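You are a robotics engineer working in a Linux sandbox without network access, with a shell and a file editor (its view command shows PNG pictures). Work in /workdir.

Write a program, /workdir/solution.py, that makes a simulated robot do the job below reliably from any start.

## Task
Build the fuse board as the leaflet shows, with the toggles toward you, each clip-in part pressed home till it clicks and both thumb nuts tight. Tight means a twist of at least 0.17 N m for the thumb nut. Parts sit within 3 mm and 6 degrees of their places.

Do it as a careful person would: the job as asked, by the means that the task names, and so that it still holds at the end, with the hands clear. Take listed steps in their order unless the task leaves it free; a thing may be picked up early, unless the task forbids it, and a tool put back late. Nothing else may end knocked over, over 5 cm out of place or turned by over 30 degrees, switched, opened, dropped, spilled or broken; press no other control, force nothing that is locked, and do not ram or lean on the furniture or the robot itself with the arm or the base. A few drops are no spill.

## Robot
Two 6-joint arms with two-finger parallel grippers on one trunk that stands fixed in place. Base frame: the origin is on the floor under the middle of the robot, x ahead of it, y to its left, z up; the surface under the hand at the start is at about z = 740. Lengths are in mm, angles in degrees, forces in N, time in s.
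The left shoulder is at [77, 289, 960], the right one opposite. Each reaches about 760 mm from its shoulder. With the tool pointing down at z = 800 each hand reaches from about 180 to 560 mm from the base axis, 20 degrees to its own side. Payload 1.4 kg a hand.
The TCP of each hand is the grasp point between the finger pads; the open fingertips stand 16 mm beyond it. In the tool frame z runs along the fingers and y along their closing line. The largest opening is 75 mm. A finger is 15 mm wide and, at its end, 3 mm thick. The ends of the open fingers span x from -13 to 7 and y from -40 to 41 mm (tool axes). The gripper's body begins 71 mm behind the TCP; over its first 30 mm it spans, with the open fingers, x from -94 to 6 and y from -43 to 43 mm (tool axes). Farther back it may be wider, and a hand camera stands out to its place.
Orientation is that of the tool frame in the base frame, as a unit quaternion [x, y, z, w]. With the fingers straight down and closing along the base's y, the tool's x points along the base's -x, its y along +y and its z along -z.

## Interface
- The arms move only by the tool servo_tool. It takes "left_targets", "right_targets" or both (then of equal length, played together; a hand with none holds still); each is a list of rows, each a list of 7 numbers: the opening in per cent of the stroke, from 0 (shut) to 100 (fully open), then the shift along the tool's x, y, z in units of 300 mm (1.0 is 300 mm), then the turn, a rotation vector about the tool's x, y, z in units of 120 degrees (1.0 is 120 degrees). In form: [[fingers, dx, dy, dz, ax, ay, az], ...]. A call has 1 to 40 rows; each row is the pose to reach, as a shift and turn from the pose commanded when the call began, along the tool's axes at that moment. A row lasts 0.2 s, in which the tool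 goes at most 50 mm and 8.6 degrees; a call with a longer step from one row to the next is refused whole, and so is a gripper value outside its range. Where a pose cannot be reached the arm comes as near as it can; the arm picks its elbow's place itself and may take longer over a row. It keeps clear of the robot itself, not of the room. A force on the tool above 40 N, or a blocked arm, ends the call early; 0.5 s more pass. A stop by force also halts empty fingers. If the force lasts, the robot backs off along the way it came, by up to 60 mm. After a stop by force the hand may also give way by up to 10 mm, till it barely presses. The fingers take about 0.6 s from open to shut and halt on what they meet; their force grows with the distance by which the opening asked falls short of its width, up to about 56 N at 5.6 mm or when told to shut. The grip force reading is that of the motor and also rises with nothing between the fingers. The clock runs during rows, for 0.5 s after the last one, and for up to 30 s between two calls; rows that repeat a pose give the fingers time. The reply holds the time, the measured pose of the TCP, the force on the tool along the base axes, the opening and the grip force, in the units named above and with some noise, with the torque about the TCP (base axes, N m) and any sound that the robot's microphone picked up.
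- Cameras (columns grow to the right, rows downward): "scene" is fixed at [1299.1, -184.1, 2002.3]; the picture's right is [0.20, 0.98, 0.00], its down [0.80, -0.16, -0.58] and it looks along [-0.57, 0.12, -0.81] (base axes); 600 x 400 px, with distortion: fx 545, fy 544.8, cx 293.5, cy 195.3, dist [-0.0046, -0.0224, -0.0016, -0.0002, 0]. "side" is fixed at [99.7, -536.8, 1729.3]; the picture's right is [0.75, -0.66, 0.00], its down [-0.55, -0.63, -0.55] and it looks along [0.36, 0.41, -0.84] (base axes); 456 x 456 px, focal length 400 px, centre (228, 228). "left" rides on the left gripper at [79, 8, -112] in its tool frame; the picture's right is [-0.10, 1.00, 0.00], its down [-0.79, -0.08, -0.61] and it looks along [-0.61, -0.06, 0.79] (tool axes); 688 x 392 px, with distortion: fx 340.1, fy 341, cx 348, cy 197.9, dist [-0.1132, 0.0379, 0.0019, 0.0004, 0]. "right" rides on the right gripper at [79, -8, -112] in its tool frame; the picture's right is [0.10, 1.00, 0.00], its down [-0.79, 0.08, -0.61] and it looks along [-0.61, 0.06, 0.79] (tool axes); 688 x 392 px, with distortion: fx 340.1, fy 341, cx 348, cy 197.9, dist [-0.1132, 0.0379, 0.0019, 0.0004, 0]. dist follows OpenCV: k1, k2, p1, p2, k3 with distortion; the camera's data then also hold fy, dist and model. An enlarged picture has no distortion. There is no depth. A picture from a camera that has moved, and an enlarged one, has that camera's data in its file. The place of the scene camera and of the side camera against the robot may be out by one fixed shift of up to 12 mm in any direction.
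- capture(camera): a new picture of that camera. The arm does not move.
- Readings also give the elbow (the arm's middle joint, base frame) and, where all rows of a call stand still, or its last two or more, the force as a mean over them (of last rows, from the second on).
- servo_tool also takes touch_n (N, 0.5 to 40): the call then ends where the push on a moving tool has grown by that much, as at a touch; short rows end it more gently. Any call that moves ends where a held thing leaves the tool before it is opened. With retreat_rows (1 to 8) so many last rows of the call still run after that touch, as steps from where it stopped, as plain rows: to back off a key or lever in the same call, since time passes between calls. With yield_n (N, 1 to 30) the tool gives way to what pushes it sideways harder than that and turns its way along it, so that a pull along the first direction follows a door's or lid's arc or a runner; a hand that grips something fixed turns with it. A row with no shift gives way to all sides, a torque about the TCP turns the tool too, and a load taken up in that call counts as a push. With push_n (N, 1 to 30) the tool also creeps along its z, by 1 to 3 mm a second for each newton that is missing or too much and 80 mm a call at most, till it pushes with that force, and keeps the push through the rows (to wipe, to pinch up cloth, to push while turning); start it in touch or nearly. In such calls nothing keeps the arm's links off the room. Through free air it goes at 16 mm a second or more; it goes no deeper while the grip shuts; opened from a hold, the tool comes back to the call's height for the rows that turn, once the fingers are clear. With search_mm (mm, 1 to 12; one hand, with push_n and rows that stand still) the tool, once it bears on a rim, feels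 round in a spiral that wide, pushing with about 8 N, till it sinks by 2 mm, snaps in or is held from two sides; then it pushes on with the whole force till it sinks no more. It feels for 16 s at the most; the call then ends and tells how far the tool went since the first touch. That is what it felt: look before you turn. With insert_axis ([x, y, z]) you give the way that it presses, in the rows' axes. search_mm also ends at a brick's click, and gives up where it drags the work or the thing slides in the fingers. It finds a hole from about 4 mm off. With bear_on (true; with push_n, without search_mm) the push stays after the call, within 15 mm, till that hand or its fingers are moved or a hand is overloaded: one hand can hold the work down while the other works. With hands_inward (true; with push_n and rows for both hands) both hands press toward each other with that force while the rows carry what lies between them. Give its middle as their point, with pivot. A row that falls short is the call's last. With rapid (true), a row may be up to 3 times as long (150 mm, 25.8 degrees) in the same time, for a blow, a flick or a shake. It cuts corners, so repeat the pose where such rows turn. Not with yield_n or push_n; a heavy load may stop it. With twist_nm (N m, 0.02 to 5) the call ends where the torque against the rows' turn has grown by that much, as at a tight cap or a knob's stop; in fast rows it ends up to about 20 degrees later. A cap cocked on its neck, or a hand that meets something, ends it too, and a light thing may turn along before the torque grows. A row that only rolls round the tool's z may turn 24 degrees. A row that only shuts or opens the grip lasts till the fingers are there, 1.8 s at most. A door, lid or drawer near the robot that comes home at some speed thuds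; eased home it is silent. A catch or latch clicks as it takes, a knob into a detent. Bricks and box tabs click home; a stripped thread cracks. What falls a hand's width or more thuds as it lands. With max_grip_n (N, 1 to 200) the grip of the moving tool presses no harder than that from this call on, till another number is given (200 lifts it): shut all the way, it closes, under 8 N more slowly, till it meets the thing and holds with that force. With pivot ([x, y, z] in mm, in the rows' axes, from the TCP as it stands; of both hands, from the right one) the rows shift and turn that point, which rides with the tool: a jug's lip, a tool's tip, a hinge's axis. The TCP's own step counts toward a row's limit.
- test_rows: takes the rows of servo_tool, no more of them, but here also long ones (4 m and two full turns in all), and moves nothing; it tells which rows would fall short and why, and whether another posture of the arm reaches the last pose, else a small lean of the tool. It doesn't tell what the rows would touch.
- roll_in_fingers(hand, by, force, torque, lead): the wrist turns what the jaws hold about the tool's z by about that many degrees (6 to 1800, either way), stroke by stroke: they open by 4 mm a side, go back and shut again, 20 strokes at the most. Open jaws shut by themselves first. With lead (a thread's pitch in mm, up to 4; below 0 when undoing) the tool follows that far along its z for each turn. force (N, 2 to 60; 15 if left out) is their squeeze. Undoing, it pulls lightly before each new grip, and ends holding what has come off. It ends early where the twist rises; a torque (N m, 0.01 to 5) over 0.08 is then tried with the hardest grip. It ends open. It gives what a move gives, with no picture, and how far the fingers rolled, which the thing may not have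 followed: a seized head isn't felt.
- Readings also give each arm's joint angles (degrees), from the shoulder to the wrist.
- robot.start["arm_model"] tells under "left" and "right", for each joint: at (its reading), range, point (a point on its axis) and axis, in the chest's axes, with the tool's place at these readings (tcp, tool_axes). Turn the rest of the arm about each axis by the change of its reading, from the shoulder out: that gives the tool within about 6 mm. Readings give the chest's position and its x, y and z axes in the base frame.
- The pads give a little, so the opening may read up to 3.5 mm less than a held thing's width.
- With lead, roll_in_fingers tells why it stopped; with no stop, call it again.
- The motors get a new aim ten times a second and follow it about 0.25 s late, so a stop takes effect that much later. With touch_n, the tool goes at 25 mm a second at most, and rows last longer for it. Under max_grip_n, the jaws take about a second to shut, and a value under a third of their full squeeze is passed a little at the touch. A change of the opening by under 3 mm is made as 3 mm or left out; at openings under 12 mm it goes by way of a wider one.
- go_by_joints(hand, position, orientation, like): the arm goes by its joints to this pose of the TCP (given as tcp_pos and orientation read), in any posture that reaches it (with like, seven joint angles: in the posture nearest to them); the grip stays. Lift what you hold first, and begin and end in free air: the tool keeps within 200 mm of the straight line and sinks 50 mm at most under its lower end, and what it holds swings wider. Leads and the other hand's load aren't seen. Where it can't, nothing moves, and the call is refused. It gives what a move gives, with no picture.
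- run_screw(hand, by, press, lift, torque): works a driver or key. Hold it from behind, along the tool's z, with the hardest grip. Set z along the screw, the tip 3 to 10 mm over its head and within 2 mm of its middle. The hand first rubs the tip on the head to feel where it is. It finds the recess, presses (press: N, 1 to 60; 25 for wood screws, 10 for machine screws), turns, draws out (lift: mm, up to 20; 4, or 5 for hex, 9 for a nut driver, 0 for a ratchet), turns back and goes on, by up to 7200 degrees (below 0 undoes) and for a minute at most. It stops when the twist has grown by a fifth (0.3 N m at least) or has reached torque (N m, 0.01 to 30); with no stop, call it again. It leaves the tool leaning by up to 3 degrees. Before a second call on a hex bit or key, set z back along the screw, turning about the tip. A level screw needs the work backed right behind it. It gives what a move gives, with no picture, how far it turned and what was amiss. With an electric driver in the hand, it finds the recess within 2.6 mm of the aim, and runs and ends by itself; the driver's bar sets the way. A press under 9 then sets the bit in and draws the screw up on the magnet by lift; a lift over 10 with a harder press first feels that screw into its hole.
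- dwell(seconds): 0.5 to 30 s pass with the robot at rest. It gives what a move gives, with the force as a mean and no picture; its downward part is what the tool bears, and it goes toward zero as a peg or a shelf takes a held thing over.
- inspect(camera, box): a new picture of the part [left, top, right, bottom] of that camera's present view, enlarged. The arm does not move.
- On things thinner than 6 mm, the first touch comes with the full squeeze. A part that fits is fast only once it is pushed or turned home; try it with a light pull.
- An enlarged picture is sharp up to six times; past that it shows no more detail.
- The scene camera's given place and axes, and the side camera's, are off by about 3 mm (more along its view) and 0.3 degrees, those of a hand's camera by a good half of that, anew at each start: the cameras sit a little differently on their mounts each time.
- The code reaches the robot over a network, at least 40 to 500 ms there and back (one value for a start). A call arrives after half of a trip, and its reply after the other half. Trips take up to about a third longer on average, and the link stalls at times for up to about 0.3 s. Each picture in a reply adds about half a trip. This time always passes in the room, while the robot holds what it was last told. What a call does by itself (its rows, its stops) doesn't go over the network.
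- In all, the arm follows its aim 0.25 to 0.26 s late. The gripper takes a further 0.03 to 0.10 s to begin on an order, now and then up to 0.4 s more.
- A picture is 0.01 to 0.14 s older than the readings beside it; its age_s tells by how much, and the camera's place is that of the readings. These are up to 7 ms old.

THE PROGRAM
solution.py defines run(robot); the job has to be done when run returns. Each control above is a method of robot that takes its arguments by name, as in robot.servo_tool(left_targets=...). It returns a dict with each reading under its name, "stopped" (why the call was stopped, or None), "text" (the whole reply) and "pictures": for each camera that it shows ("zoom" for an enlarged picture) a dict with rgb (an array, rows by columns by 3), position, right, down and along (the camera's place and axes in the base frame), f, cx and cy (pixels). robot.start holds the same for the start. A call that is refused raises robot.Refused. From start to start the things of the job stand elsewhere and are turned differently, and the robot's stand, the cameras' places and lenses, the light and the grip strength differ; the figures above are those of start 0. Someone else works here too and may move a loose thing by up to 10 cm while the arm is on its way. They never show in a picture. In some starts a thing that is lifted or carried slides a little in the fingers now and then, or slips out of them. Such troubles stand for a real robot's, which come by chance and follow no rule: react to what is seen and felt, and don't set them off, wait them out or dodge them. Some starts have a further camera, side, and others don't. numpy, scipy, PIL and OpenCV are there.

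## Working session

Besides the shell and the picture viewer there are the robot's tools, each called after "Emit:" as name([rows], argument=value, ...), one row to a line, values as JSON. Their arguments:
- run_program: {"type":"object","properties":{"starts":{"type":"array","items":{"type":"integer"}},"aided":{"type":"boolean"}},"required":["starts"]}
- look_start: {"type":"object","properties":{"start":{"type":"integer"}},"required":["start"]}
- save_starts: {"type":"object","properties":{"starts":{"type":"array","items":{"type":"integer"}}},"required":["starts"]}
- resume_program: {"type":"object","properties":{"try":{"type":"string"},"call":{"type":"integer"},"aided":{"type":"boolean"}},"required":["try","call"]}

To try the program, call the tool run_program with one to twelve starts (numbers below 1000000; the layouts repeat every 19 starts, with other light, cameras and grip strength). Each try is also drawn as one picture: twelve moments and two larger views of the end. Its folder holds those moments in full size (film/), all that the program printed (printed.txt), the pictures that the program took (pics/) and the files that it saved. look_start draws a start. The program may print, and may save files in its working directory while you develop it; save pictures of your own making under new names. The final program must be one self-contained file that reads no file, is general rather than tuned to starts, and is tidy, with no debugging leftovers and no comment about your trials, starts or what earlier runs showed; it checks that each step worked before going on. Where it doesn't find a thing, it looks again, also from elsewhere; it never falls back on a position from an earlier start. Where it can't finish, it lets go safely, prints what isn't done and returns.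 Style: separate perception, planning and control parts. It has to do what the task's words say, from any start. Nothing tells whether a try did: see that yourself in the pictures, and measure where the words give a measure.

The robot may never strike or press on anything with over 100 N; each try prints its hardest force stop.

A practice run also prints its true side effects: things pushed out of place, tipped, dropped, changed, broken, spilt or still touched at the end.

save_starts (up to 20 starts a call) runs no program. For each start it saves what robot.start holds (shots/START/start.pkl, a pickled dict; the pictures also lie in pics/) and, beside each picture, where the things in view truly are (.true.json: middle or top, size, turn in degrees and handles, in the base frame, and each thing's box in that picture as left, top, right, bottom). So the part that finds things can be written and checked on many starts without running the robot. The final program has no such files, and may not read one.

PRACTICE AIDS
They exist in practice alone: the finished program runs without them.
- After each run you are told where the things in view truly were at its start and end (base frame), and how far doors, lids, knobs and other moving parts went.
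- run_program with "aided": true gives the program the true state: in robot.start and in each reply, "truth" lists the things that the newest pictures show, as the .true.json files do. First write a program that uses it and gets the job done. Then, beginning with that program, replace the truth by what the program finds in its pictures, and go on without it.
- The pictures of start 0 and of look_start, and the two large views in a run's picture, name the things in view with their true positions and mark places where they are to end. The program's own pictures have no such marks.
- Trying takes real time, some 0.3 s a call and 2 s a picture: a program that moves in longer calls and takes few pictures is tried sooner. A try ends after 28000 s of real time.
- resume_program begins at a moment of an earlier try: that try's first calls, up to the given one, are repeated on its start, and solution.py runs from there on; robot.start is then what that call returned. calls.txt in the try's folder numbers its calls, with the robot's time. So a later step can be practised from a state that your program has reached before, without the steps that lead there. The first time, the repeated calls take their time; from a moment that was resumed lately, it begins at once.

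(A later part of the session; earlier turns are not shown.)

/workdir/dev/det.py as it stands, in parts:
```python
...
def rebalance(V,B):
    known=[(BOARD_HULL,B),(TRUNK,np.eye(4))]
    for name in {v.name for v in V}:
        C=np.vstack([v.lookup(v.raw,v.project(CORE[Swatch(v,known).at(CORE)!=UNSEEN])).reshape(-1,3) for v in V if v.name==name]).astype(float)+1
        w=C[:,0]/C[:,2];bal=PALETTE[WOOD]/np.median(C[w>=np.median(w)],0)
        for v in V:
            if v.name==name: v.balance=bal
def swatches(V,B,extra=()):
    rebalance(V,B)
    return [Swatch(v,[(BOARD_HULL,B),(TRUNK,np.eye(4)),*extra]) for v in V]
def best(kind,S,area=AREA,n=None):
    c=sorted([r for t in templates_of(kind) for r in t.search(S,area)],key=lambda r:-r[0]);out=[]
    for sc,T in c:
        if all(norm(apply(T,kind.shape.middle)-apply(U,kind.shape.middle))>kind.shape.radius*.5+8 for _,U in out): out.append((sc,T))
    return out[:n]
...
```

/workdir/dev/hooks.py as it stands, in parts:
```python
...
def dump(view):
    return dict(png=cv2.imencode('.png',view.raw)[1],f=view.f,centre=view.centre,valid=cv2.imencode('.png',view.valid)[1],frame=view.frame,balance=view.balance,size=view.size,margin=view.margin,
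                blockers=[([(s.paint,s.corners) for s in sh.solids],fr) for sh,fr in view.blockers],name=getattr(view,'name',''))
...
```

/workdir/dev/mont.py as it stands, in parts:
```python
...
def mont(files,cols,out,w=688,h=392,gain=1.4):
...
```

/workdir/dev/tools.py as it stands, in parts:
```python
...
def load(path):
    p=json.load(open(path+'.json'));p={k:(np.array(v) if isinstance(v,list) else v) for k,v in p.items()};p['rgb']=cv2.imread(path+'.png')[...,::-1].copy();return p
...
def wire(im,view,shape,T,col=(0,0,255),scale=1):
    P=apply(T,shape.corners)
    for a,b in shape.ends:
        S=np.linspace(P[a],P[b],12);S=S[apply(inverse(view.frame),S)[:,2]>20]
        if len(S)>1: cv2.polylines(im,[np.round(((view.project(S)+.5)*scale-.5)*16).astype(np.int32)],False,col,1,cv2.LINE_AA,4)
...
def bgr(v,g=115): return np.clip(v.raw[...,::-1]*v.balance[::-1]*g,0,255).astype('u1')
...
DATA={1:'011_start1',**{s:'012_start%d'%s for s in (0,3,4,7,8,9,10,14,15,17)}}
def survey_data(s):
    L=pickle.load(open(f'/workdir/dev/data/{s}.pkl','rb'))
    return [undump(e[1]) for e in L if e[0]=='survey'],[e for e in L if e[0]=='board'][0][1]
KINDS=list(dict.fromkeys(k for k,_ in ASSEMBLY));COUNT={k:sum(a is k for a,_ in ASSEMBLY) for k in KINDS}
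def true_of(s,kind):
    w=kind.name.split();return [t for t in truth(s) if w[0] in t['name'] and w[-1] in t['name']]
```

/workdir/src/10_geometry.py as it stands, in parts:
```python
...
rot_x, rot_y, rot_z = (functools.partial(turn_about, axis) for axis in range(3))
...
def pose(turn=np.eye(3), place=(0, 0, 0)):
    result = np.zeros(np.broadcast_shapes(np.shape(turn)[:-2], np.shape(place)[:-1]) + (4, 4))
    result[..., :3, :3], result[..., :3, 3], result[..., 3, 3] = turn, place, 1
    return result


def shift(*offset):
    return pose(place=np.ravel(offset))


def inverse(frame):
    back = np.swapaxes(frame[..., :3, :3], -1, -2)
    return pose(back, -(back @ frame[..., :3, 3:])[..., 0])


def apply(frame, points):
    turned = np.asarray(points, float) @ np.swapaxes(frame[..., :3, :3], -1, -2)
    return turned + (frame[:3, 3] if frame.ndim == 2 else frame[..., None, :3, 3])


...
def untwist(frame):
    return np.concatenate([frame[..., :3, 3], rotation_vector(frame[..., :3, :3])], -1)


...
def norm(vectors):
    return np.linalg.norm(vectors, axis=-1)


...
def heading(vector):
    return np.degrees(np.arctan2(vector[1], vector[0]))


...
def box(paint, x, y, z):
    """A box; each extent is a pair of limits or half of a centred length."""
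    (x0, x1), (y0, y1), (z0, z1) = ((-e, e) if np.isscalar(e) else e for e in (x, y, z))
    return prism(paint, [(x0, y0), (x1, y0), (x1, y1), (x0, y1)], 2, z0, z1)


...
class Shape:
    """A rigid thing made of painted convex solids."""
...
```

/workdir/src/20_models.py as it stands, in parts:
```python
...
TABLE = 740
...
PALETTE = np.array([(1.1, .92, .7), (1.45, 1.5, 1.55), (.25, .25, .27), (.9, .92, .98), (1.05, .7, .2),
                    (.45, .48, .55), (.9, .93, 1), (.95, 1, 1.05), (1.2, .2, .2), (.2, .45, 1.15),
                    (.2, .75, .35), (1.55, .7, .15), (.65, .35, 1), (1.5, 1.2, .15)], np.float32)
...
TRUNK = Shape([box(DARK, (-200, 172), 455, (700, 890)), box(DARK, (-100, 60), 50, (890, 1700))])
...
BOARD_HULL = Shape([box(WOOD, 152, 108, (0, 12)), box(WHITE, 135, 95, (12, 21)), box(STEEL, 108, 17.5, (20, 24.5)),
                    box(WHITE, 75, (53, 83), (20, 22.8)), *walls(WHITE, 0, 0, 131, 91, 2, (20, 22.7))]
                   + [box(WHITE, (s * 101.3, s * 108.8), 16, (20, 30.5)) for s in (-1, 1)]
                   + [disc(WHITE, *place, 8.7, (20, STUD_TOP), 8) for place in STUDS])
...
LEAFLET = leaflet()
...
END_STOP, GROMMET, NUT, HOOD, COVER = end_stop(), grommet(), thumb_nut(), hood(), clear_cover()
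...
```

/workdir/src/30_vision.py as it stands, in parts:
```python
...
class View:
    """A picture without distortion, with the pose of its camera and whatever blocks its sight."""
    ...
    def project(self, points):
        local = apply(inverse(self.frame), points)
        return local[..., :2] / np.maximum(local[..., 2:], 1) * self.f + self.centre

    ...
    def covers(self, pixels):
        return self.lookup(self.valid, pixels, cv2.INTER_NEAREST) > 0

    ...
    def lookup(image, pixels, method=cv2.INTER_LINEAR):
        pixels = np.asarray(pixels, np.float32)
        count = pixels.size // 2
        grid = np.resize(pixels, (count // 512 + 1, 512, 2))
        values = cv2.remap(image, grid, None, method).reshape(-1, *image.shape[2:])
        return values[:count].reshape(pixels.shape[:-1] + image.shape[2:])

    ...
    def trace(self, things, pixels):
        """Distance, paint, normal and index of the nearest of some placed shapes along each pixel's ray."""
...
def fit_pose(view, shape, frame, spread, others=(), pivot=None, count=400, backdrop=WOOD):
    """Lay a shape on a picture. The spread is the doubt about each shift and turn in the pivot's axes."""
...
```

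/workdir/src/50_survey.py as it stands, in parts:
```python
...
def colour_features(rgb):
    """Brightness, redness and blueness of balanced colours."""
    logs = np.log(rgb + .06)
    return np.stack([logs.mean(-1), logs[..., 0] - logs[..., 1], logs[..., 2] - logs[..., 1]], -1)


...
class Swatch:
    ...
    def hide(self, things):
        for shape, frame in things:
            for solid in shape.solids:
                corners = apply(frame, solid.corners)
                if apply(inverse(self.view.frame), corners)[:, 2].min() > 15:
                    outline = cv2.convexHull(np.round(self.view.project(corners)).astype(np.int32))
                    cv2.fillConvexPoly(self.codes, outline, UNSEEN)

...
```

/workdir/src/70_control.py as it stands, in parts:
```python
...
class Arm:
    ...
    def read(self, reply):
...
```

View /workdir/dev/a.png

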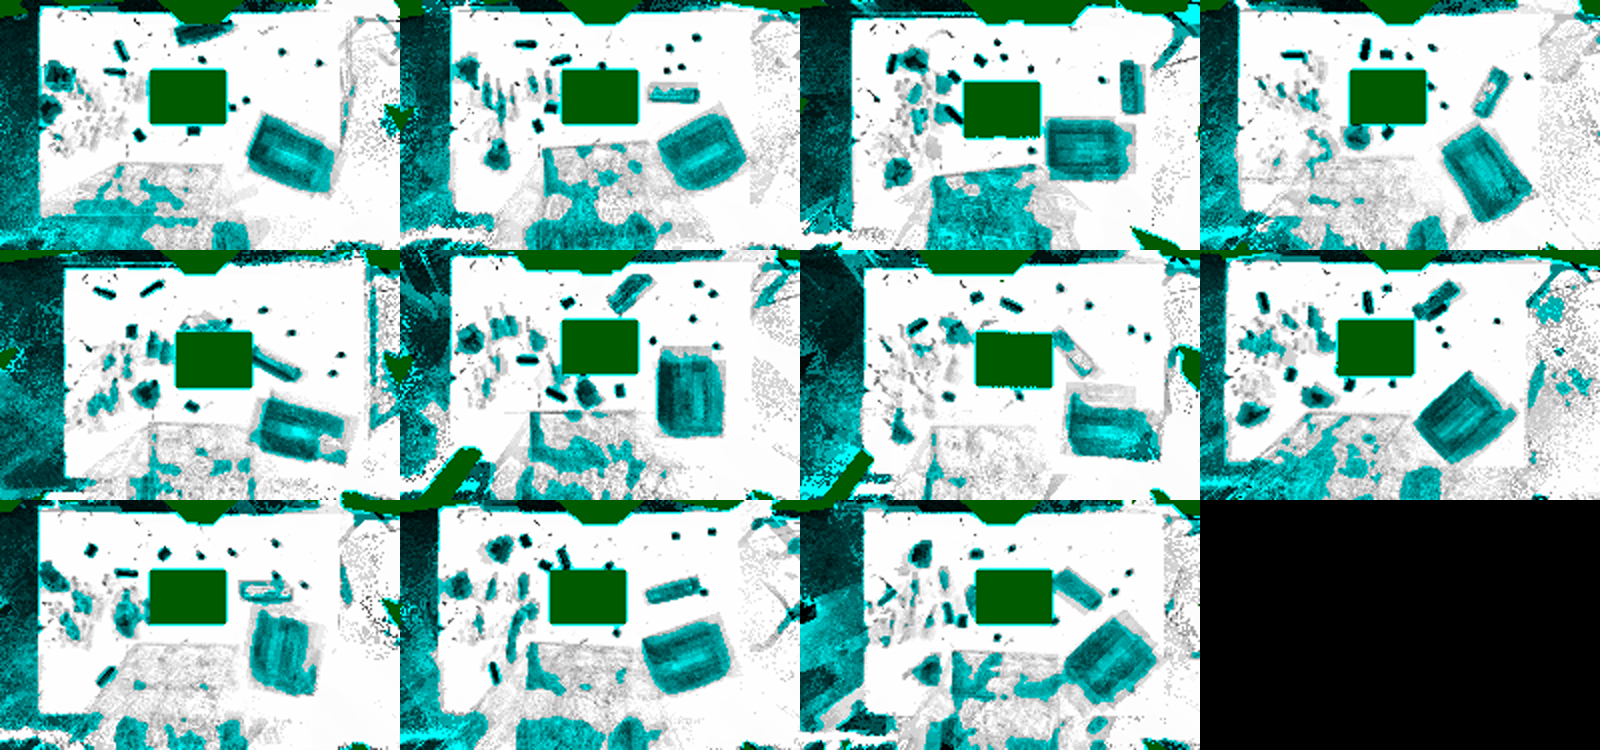

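```bash
cd /workdir && cat > dev/lab.py <<'EOF'
exec(open('/workdir/dev/det.py').read().split("if __name__")[0])
def refit(kind,F,S,others=(),spread=(4,4,.1,.1,.1,5)):
    fits=[]
    for w in S:
        m=apply(F,kind.shape.middle)
        if w.view.covers(w.view.project(m)) and apply(inverse(w.view.frame),m)[2]>50:
            f=fit_pose(w.view,kind.shape,F,spread,others,count=150)
            if f.points>30: fits.append((f,w))
    return fits
ims=[]
for s in map(int,sys.argv[1:]):
    V,B=survey_data(s);S=swatches(V,B);area=((B[0,3]-290,B[0,3]+400),(B[1,3]-590,B[1,3]+590));found=[]
    t=true_of(s,HOOD)[0];F=pose(rot_z(t['yaw_deg'] if 'yaw_deg' in t else [v for k,v in t.items() if 'turn' in k or 'yaw' in k][0]),(*t['centre'][:2],TABLE));found.append((HOOD,F))
    for w in S: w.hide([(HOOD.hull,F)])
    c=[]
    for x in (190,220,250):
      for y in (-100,-50,0,50,100):
        for a in (-98,-90,-82):
            F=pose(rot_z(a),B[:3,3]+(x,y,0));v=[v for v in V if v.name=='left'][2];f=fit_pose(v,LEAFLET.shape,F,(20,20,.1,.1,.1,4),count=150);c.append((f.score*min(f.points,100),f.frame))
    F=max(c,key=lambda c:c[0])[1];found.append((LEAFLET,F));print(s,'leaflet',F[:3,3]-B[:3,3],heading(F[:3,0]))
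    for w in S: w.hide([(LEAFLET.hull,F)])
    for k in KINDS:
        if k is HOOD: continue
        tr=true_of(s,k)
        for sc,T in best(k,S,area,n=COUNT[k]):
            m=apply(T,k.shape.middle);e=min([norm(m-t['centre']) for t in tr]) if tr else -1
            if e>12: print('  miss',k.name,e);continue
            fits=[f for f,w in refit(k,T,S) if f.score>.4]
            if fits: T=pose(rot_z(np.median([untwist(f.frame@inverse(T))[5] for f in fits]))@T[:3,:3],T[:3,3]);T[:2,3]+=np.median([apply(f.frame,k.shape.middle) for f in fits],0)[:2]-apply(T,k.shape.middle)[:2]
            found.append((k,T))
    pickle.dump([(k.name,T) for k,T in found],open(f'dev/data/found{s}.pkl','wb'))
    v=View(pickle.load(open(f'shots/{s}/start.pkl','rb'))['pictures']['scene']);v.frame=V[0].frame;v.balance=V[0].balance;im=bgr(v)
    for k,T in found: wire(im,v,k.hull if k is not LEAFLET else k.shape,T,(0,0,255) if k in(COVER,NUT,LEAFLET) else (0,255,0))
    cv2.imwrite(f'/tmp/lab{s}.png',im)
EOF
python3 -c "
exec(open('/workdir/dev/tools.py').read())
print(true_of(0,HOOD))"
(python3 dev/lab.py 1 0 3 4 7 8 > /tmp/l1.txt & python3 dev/lab.py 9 10 14 15 17 > /tmp/l2.txt; wait); cat /tmp/l1.txt /tmp/l2.txt; python3 -c "
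import sys;sys.path.insert(0,'dev');from mont import *
mont(['/tmp/lab%d.png'%s for s in (1,0,3,4,7,8,9,10,14,15,17)],4,'dev/a.png',500,334,1)"
```

```text
[{'name': 'fuse board hood', 'centre': [681.0, 383.0, 772.0], 'size': [270.0, 190.0, 64.0], 'yaw': -62.0, 'tilt': 0, 'foot_top_z': [740.0, 804.0], 'box': [442, 180, 652, 305]}]
1 leaflet [259.33 -67.49  -0.01] -91.18584636293022
0 leaflet [184.61 -23.05  -0.  ] -85.8778683803772
3 leaflet [237.67 -64.69   0.01] -83.18385096123811
4 leaflet [ 231.12 -101.73   -0.  ] -89.47248190620475
  miss blue terminal bar 19.926586641195055
7 leaflet [252.47 -48.93  -0.01] -92.26321308067863
8 leaflet [218.35 168.09  -0.  ] -93.58600775426012
  miss end stop 29.46649609759834
9 leaflet [237.38  52.87  -0.  ] -96.55189201059463
  miss green terminal bar 15.108025501099299
  miss end stop 14.104088637024015
10 leaflet [257.81 -63.09  -0.  ] -91.15244147493648
14 leaflet [178.9   -3.67  -0.01] -90.69630904135225
  miss end stop 206.0636172447804
  miss red main switch 14.8234047428193
  miss black breaker 749.3721607683649
15 leaflet [186.95 -27.76  -0.01] -93.565777264387
  miss blue terminal bar 57.629006597001656
17 leaflet [219.18 -30.26  -0.02] -92.71303437962555
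```

View /workdir/dev/a.png

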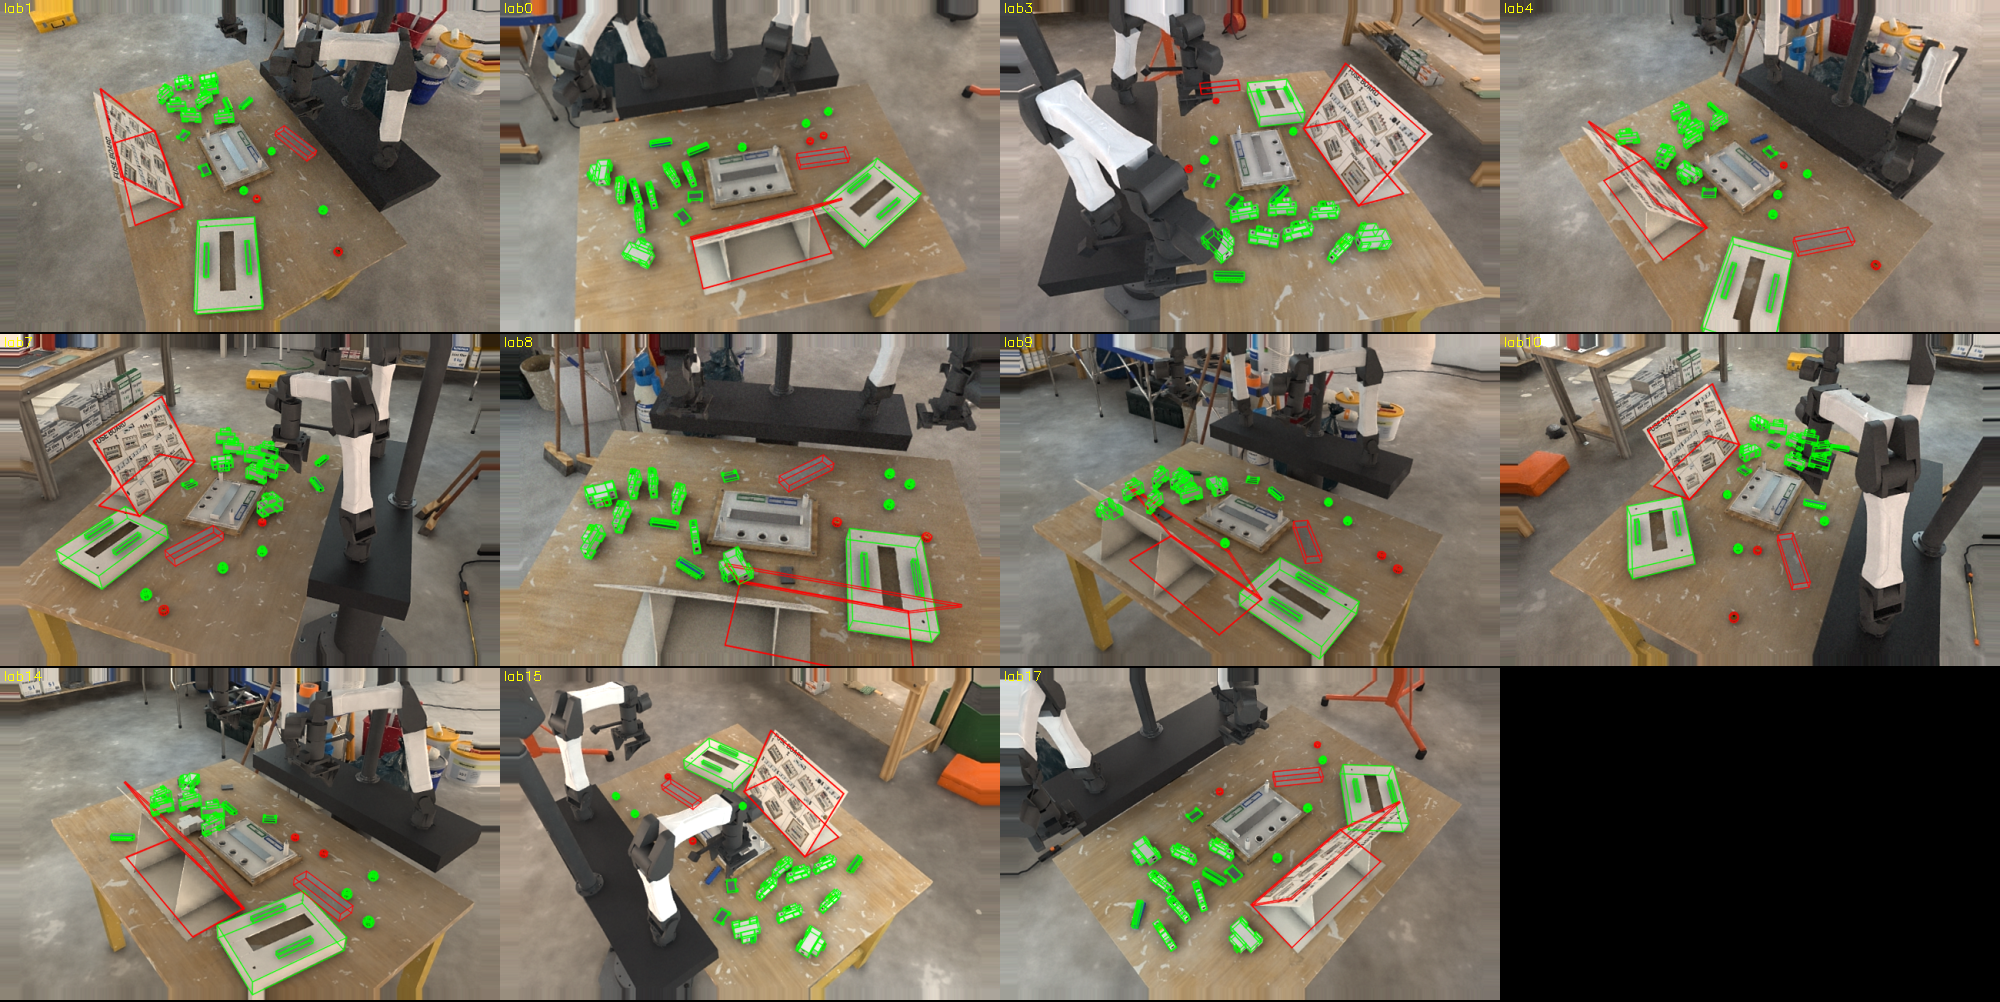

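```bash
cd /workdir && cat > dev/col.py <<'EOF'
exec(open('/workdir/dev/det.py').read().split("if __name__")[0])
KN={k.name:k for k in KINDS+[LEAFLET]};rng=np.random.default_rng(0);OUT=[]
for s in DATA:
    V,B=survey_data(s);rebalance(V,B);found=[(KN[n],T) for n,T in pickle.load(open(f'dev/data/found{s}.pkl','rb'))]
    table=(Shape([box(WOOD,(-300,500),600,(-30,0))]),shift(B[:3,3]))
    things=[(k.shape if k is not LEAFLET else k.hull,T) for k,T in found]+[(BOARD_HULL,B),table,(TRUNK,np.eye(4))]
    for v in V:
        P=[rng.uniform((0,0),v.raw.shape[1::-1],(300,2))]+[v.project(apply(T,rng.uniform(k.shape.low,k.shape.high,(250,3)))) for k,T in found if k is not LEAFLET]
        P=np.vstack(P);P=np.round(P[v.covers(P)])
        r=[v.trace(things+v.blockers,P+d) for d in ((0,0),(1.2,0),(-1.2,0),(0,1.2),(0,-1.2))]
        ok=np.all([(x[1]==r[0][1])&(x[3]==r[0][3]) for x in r],0);own=r[0][3];paint=r[0][1].copy()
        names=[k.name for k,_ in found]+['board','table']+['x']*40
        ok&=np.array([o<0 or names[o] not in('leaflet','board','x') for o in own]);paint[own<0]=14
        col=v.lookup(cv2.GaussianBlur(v.raw,(0,0),.7),P)*v.balance
        for i in np.nonzero(ok)[0]: OUT.append((s,v.name,names[own[i]],paint[i],*colour_features(col[i]),r[0][2][i]@things[own[i]][1][2,:3] if own[i]>=0 else 0))
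pickle.dump(OUT,open('/tmp/col.pkl','wb'))
N='WOOD WHITE DARK STEEL BRASS SLATE GREY CLEAR RED BLUE GREEN ORANGE PURPLE YELLOW FLOOR'.split()
F=np.array([o[4:] for o in OUT]);p=np.array([o[3] for o in OUT]);nm=np.array([o[2] for o in OUT])
for k in range(15):
    for n in [None]+sorted(set(nm[p==k])):
        m=(p==k)&((nm==n) if n else True)
        if m.sum()>60 and (n is None or k in(BRASS,BLUE,GREEN,DARK)): f=F[m,:3];med=np.median(f,0);print(N[k] if not n else '    '+n,m.sum(),med,np.median(abs(f-med),0)*1.48,'rgb',np.exp(np.array([med[1],0,med[2]])+med[0]-(med[1]+med[2])/3)-.06)
im=np.full((700,1400,3),255,'u1')
for i in rng.permutation(len(F))[:60000]:
    c=tuple(int(x) for x in np.clip(PALETTE[p[i]][::-1]*150,0,210)) if p[i]<14 else (255,200,255)
    if p[i]==CLEAR: c=(255,255,0)
    cv2.circle(im,(int(350+F[i,1]*220),int(350-F[i,2]*220)),1,c,-1);cv2.circle(im,(int(1050+(F[i,1]-F[i,2])*400),int(200-F[i,0]*250)),1,c,-1)
cv2.imwrite('dev/a.png',im)
EOF
time python3 dev/col.py
```

```text
WOOD 52480 [-0.05  0.15 -0.23] [0.23 0.04 0.05] rgb [1.08 0.92 0.72]
WHITE 165971 [ 0.37  0.04 -0.07] [0.18 0.05 0.05] rgb [1.46 1.4  1.3 ]
DARK 52417 [-1.21  0.02 -0.01] [0.19 0.05 0.05] rgb [0.24 0.24 0.24]
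    black breaker 3166 [-0.83 -0.    0.  ] [0.3  0.04 0.04] rgb [0.37 0.37 0.38]
    blue safety switch 63 [-0.86  0.05 -0.09] [0.61 0.06 0.06] rgb [0.39 0.37 0.33]
    grommet 48305 [-1.22  0.02 -0.01] [0.18 0.05 0.05] rgb [0.24 0.23 0.23]
    orange breaker 71 [-0.76  0.08 -0.12] [0.79 0.03 0.03] rgb [0.45 0.42 0.36]
    thumb nut 517 [-1.09  0.36 -0.75] [0.7  0.1  0.16] rgb [0.49 0.32 0.12]
STEEL 444 [-0.14 -0.02 -0.03] [0.24 0.04 0.03] rgb [0.81 0.83 0.8 ]
BRASS 30802 [-0.51  0.3  -0.77] [0.3  0.05 0.15] rgb [0.89 0.64 0.26]
    blue terminal bar 1483 [-0.29  0.12 -0.36] [0.27 0.16 0.35] rgb [0.85 0.75 0.51]
    green terminal bar 1629 [-0.41 -0.09 -0.5 ] [0.3  0.51 0.19] rgb [0.67 0.75 0.43]
    thumb nut 27690 [-0.53  0.31 -0.79] [0.3  0.05 0.14] rgb [0.88 0.63 0.25]
SLATE 40660 [-0.3  -0.02  0.  ] [0.11 0.03 0.03] rgb [0.67 0.68 0.68]
GREY 1909 [ 0.09  0.02 -0.03] [0.13 0.02 0.02] rgb [1.06 1.03 1.  ]
CLEAR 25298 [ 0.03  0.03 -0.06] [0.07 0.03 0.03] rgb [1.02 0.98 0.92]
RED 524 [-0.61  1.09 -0.06] [0.32 0.31 0.07] rgb [1.09 0.33 0.3 ]
BLUE 9876 [-0.39 -0.44  0.52] [0.16 0.18 0.1 ] rgb [0.36 0.6  1.04]
    blue safety switch 621 [-0.5  -0.47  0.52] [0.26 0.2  0.08] rgb [0.31 0.54 0.95]
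    blue terminal bar 9255 [-0.39 -0.43  0.52] [0.15 0.18 0.1 ] rgb [0.37 0.6  1.04]
GREEN 12549 [-0.42 -0.65 -0.49] [0.21 0.26 0.11] rgb [0.44 0.9  0.53]
    green breaker 1619 [-0.38 -0.7  -0.48] [0.18 0.19 0.09] rgb [0.44 0.95 0.57]
    green terminal bar 10930 [-0.42 -0.64 -0.5 ] [0.22 0.26 0.11] rgb [0.44 0.9  0.52]
ORANGE 2250 [-0.21  0.73 -0.75] [0.2  0.09 0.34] rgb [1.63 0.76 0.33]
PURPLE 2124 [-0.25  0.36  0.59] [0.15 0.09 0.12] rgb [0.75 0.51 0.96]
YELLOW 1085 [ 0.03  0.25 -1.25] [0.22 0.04 0.49] rgb [1.79 1.37 0.35]
FLOOR 9561 [ 0.1   0.07 -0.09] [0.21 0.06 0.05] rgb [1.13 1.04 0.95]
real	0m24.998s
user	0m24.549s
sys	0m0.801s
```

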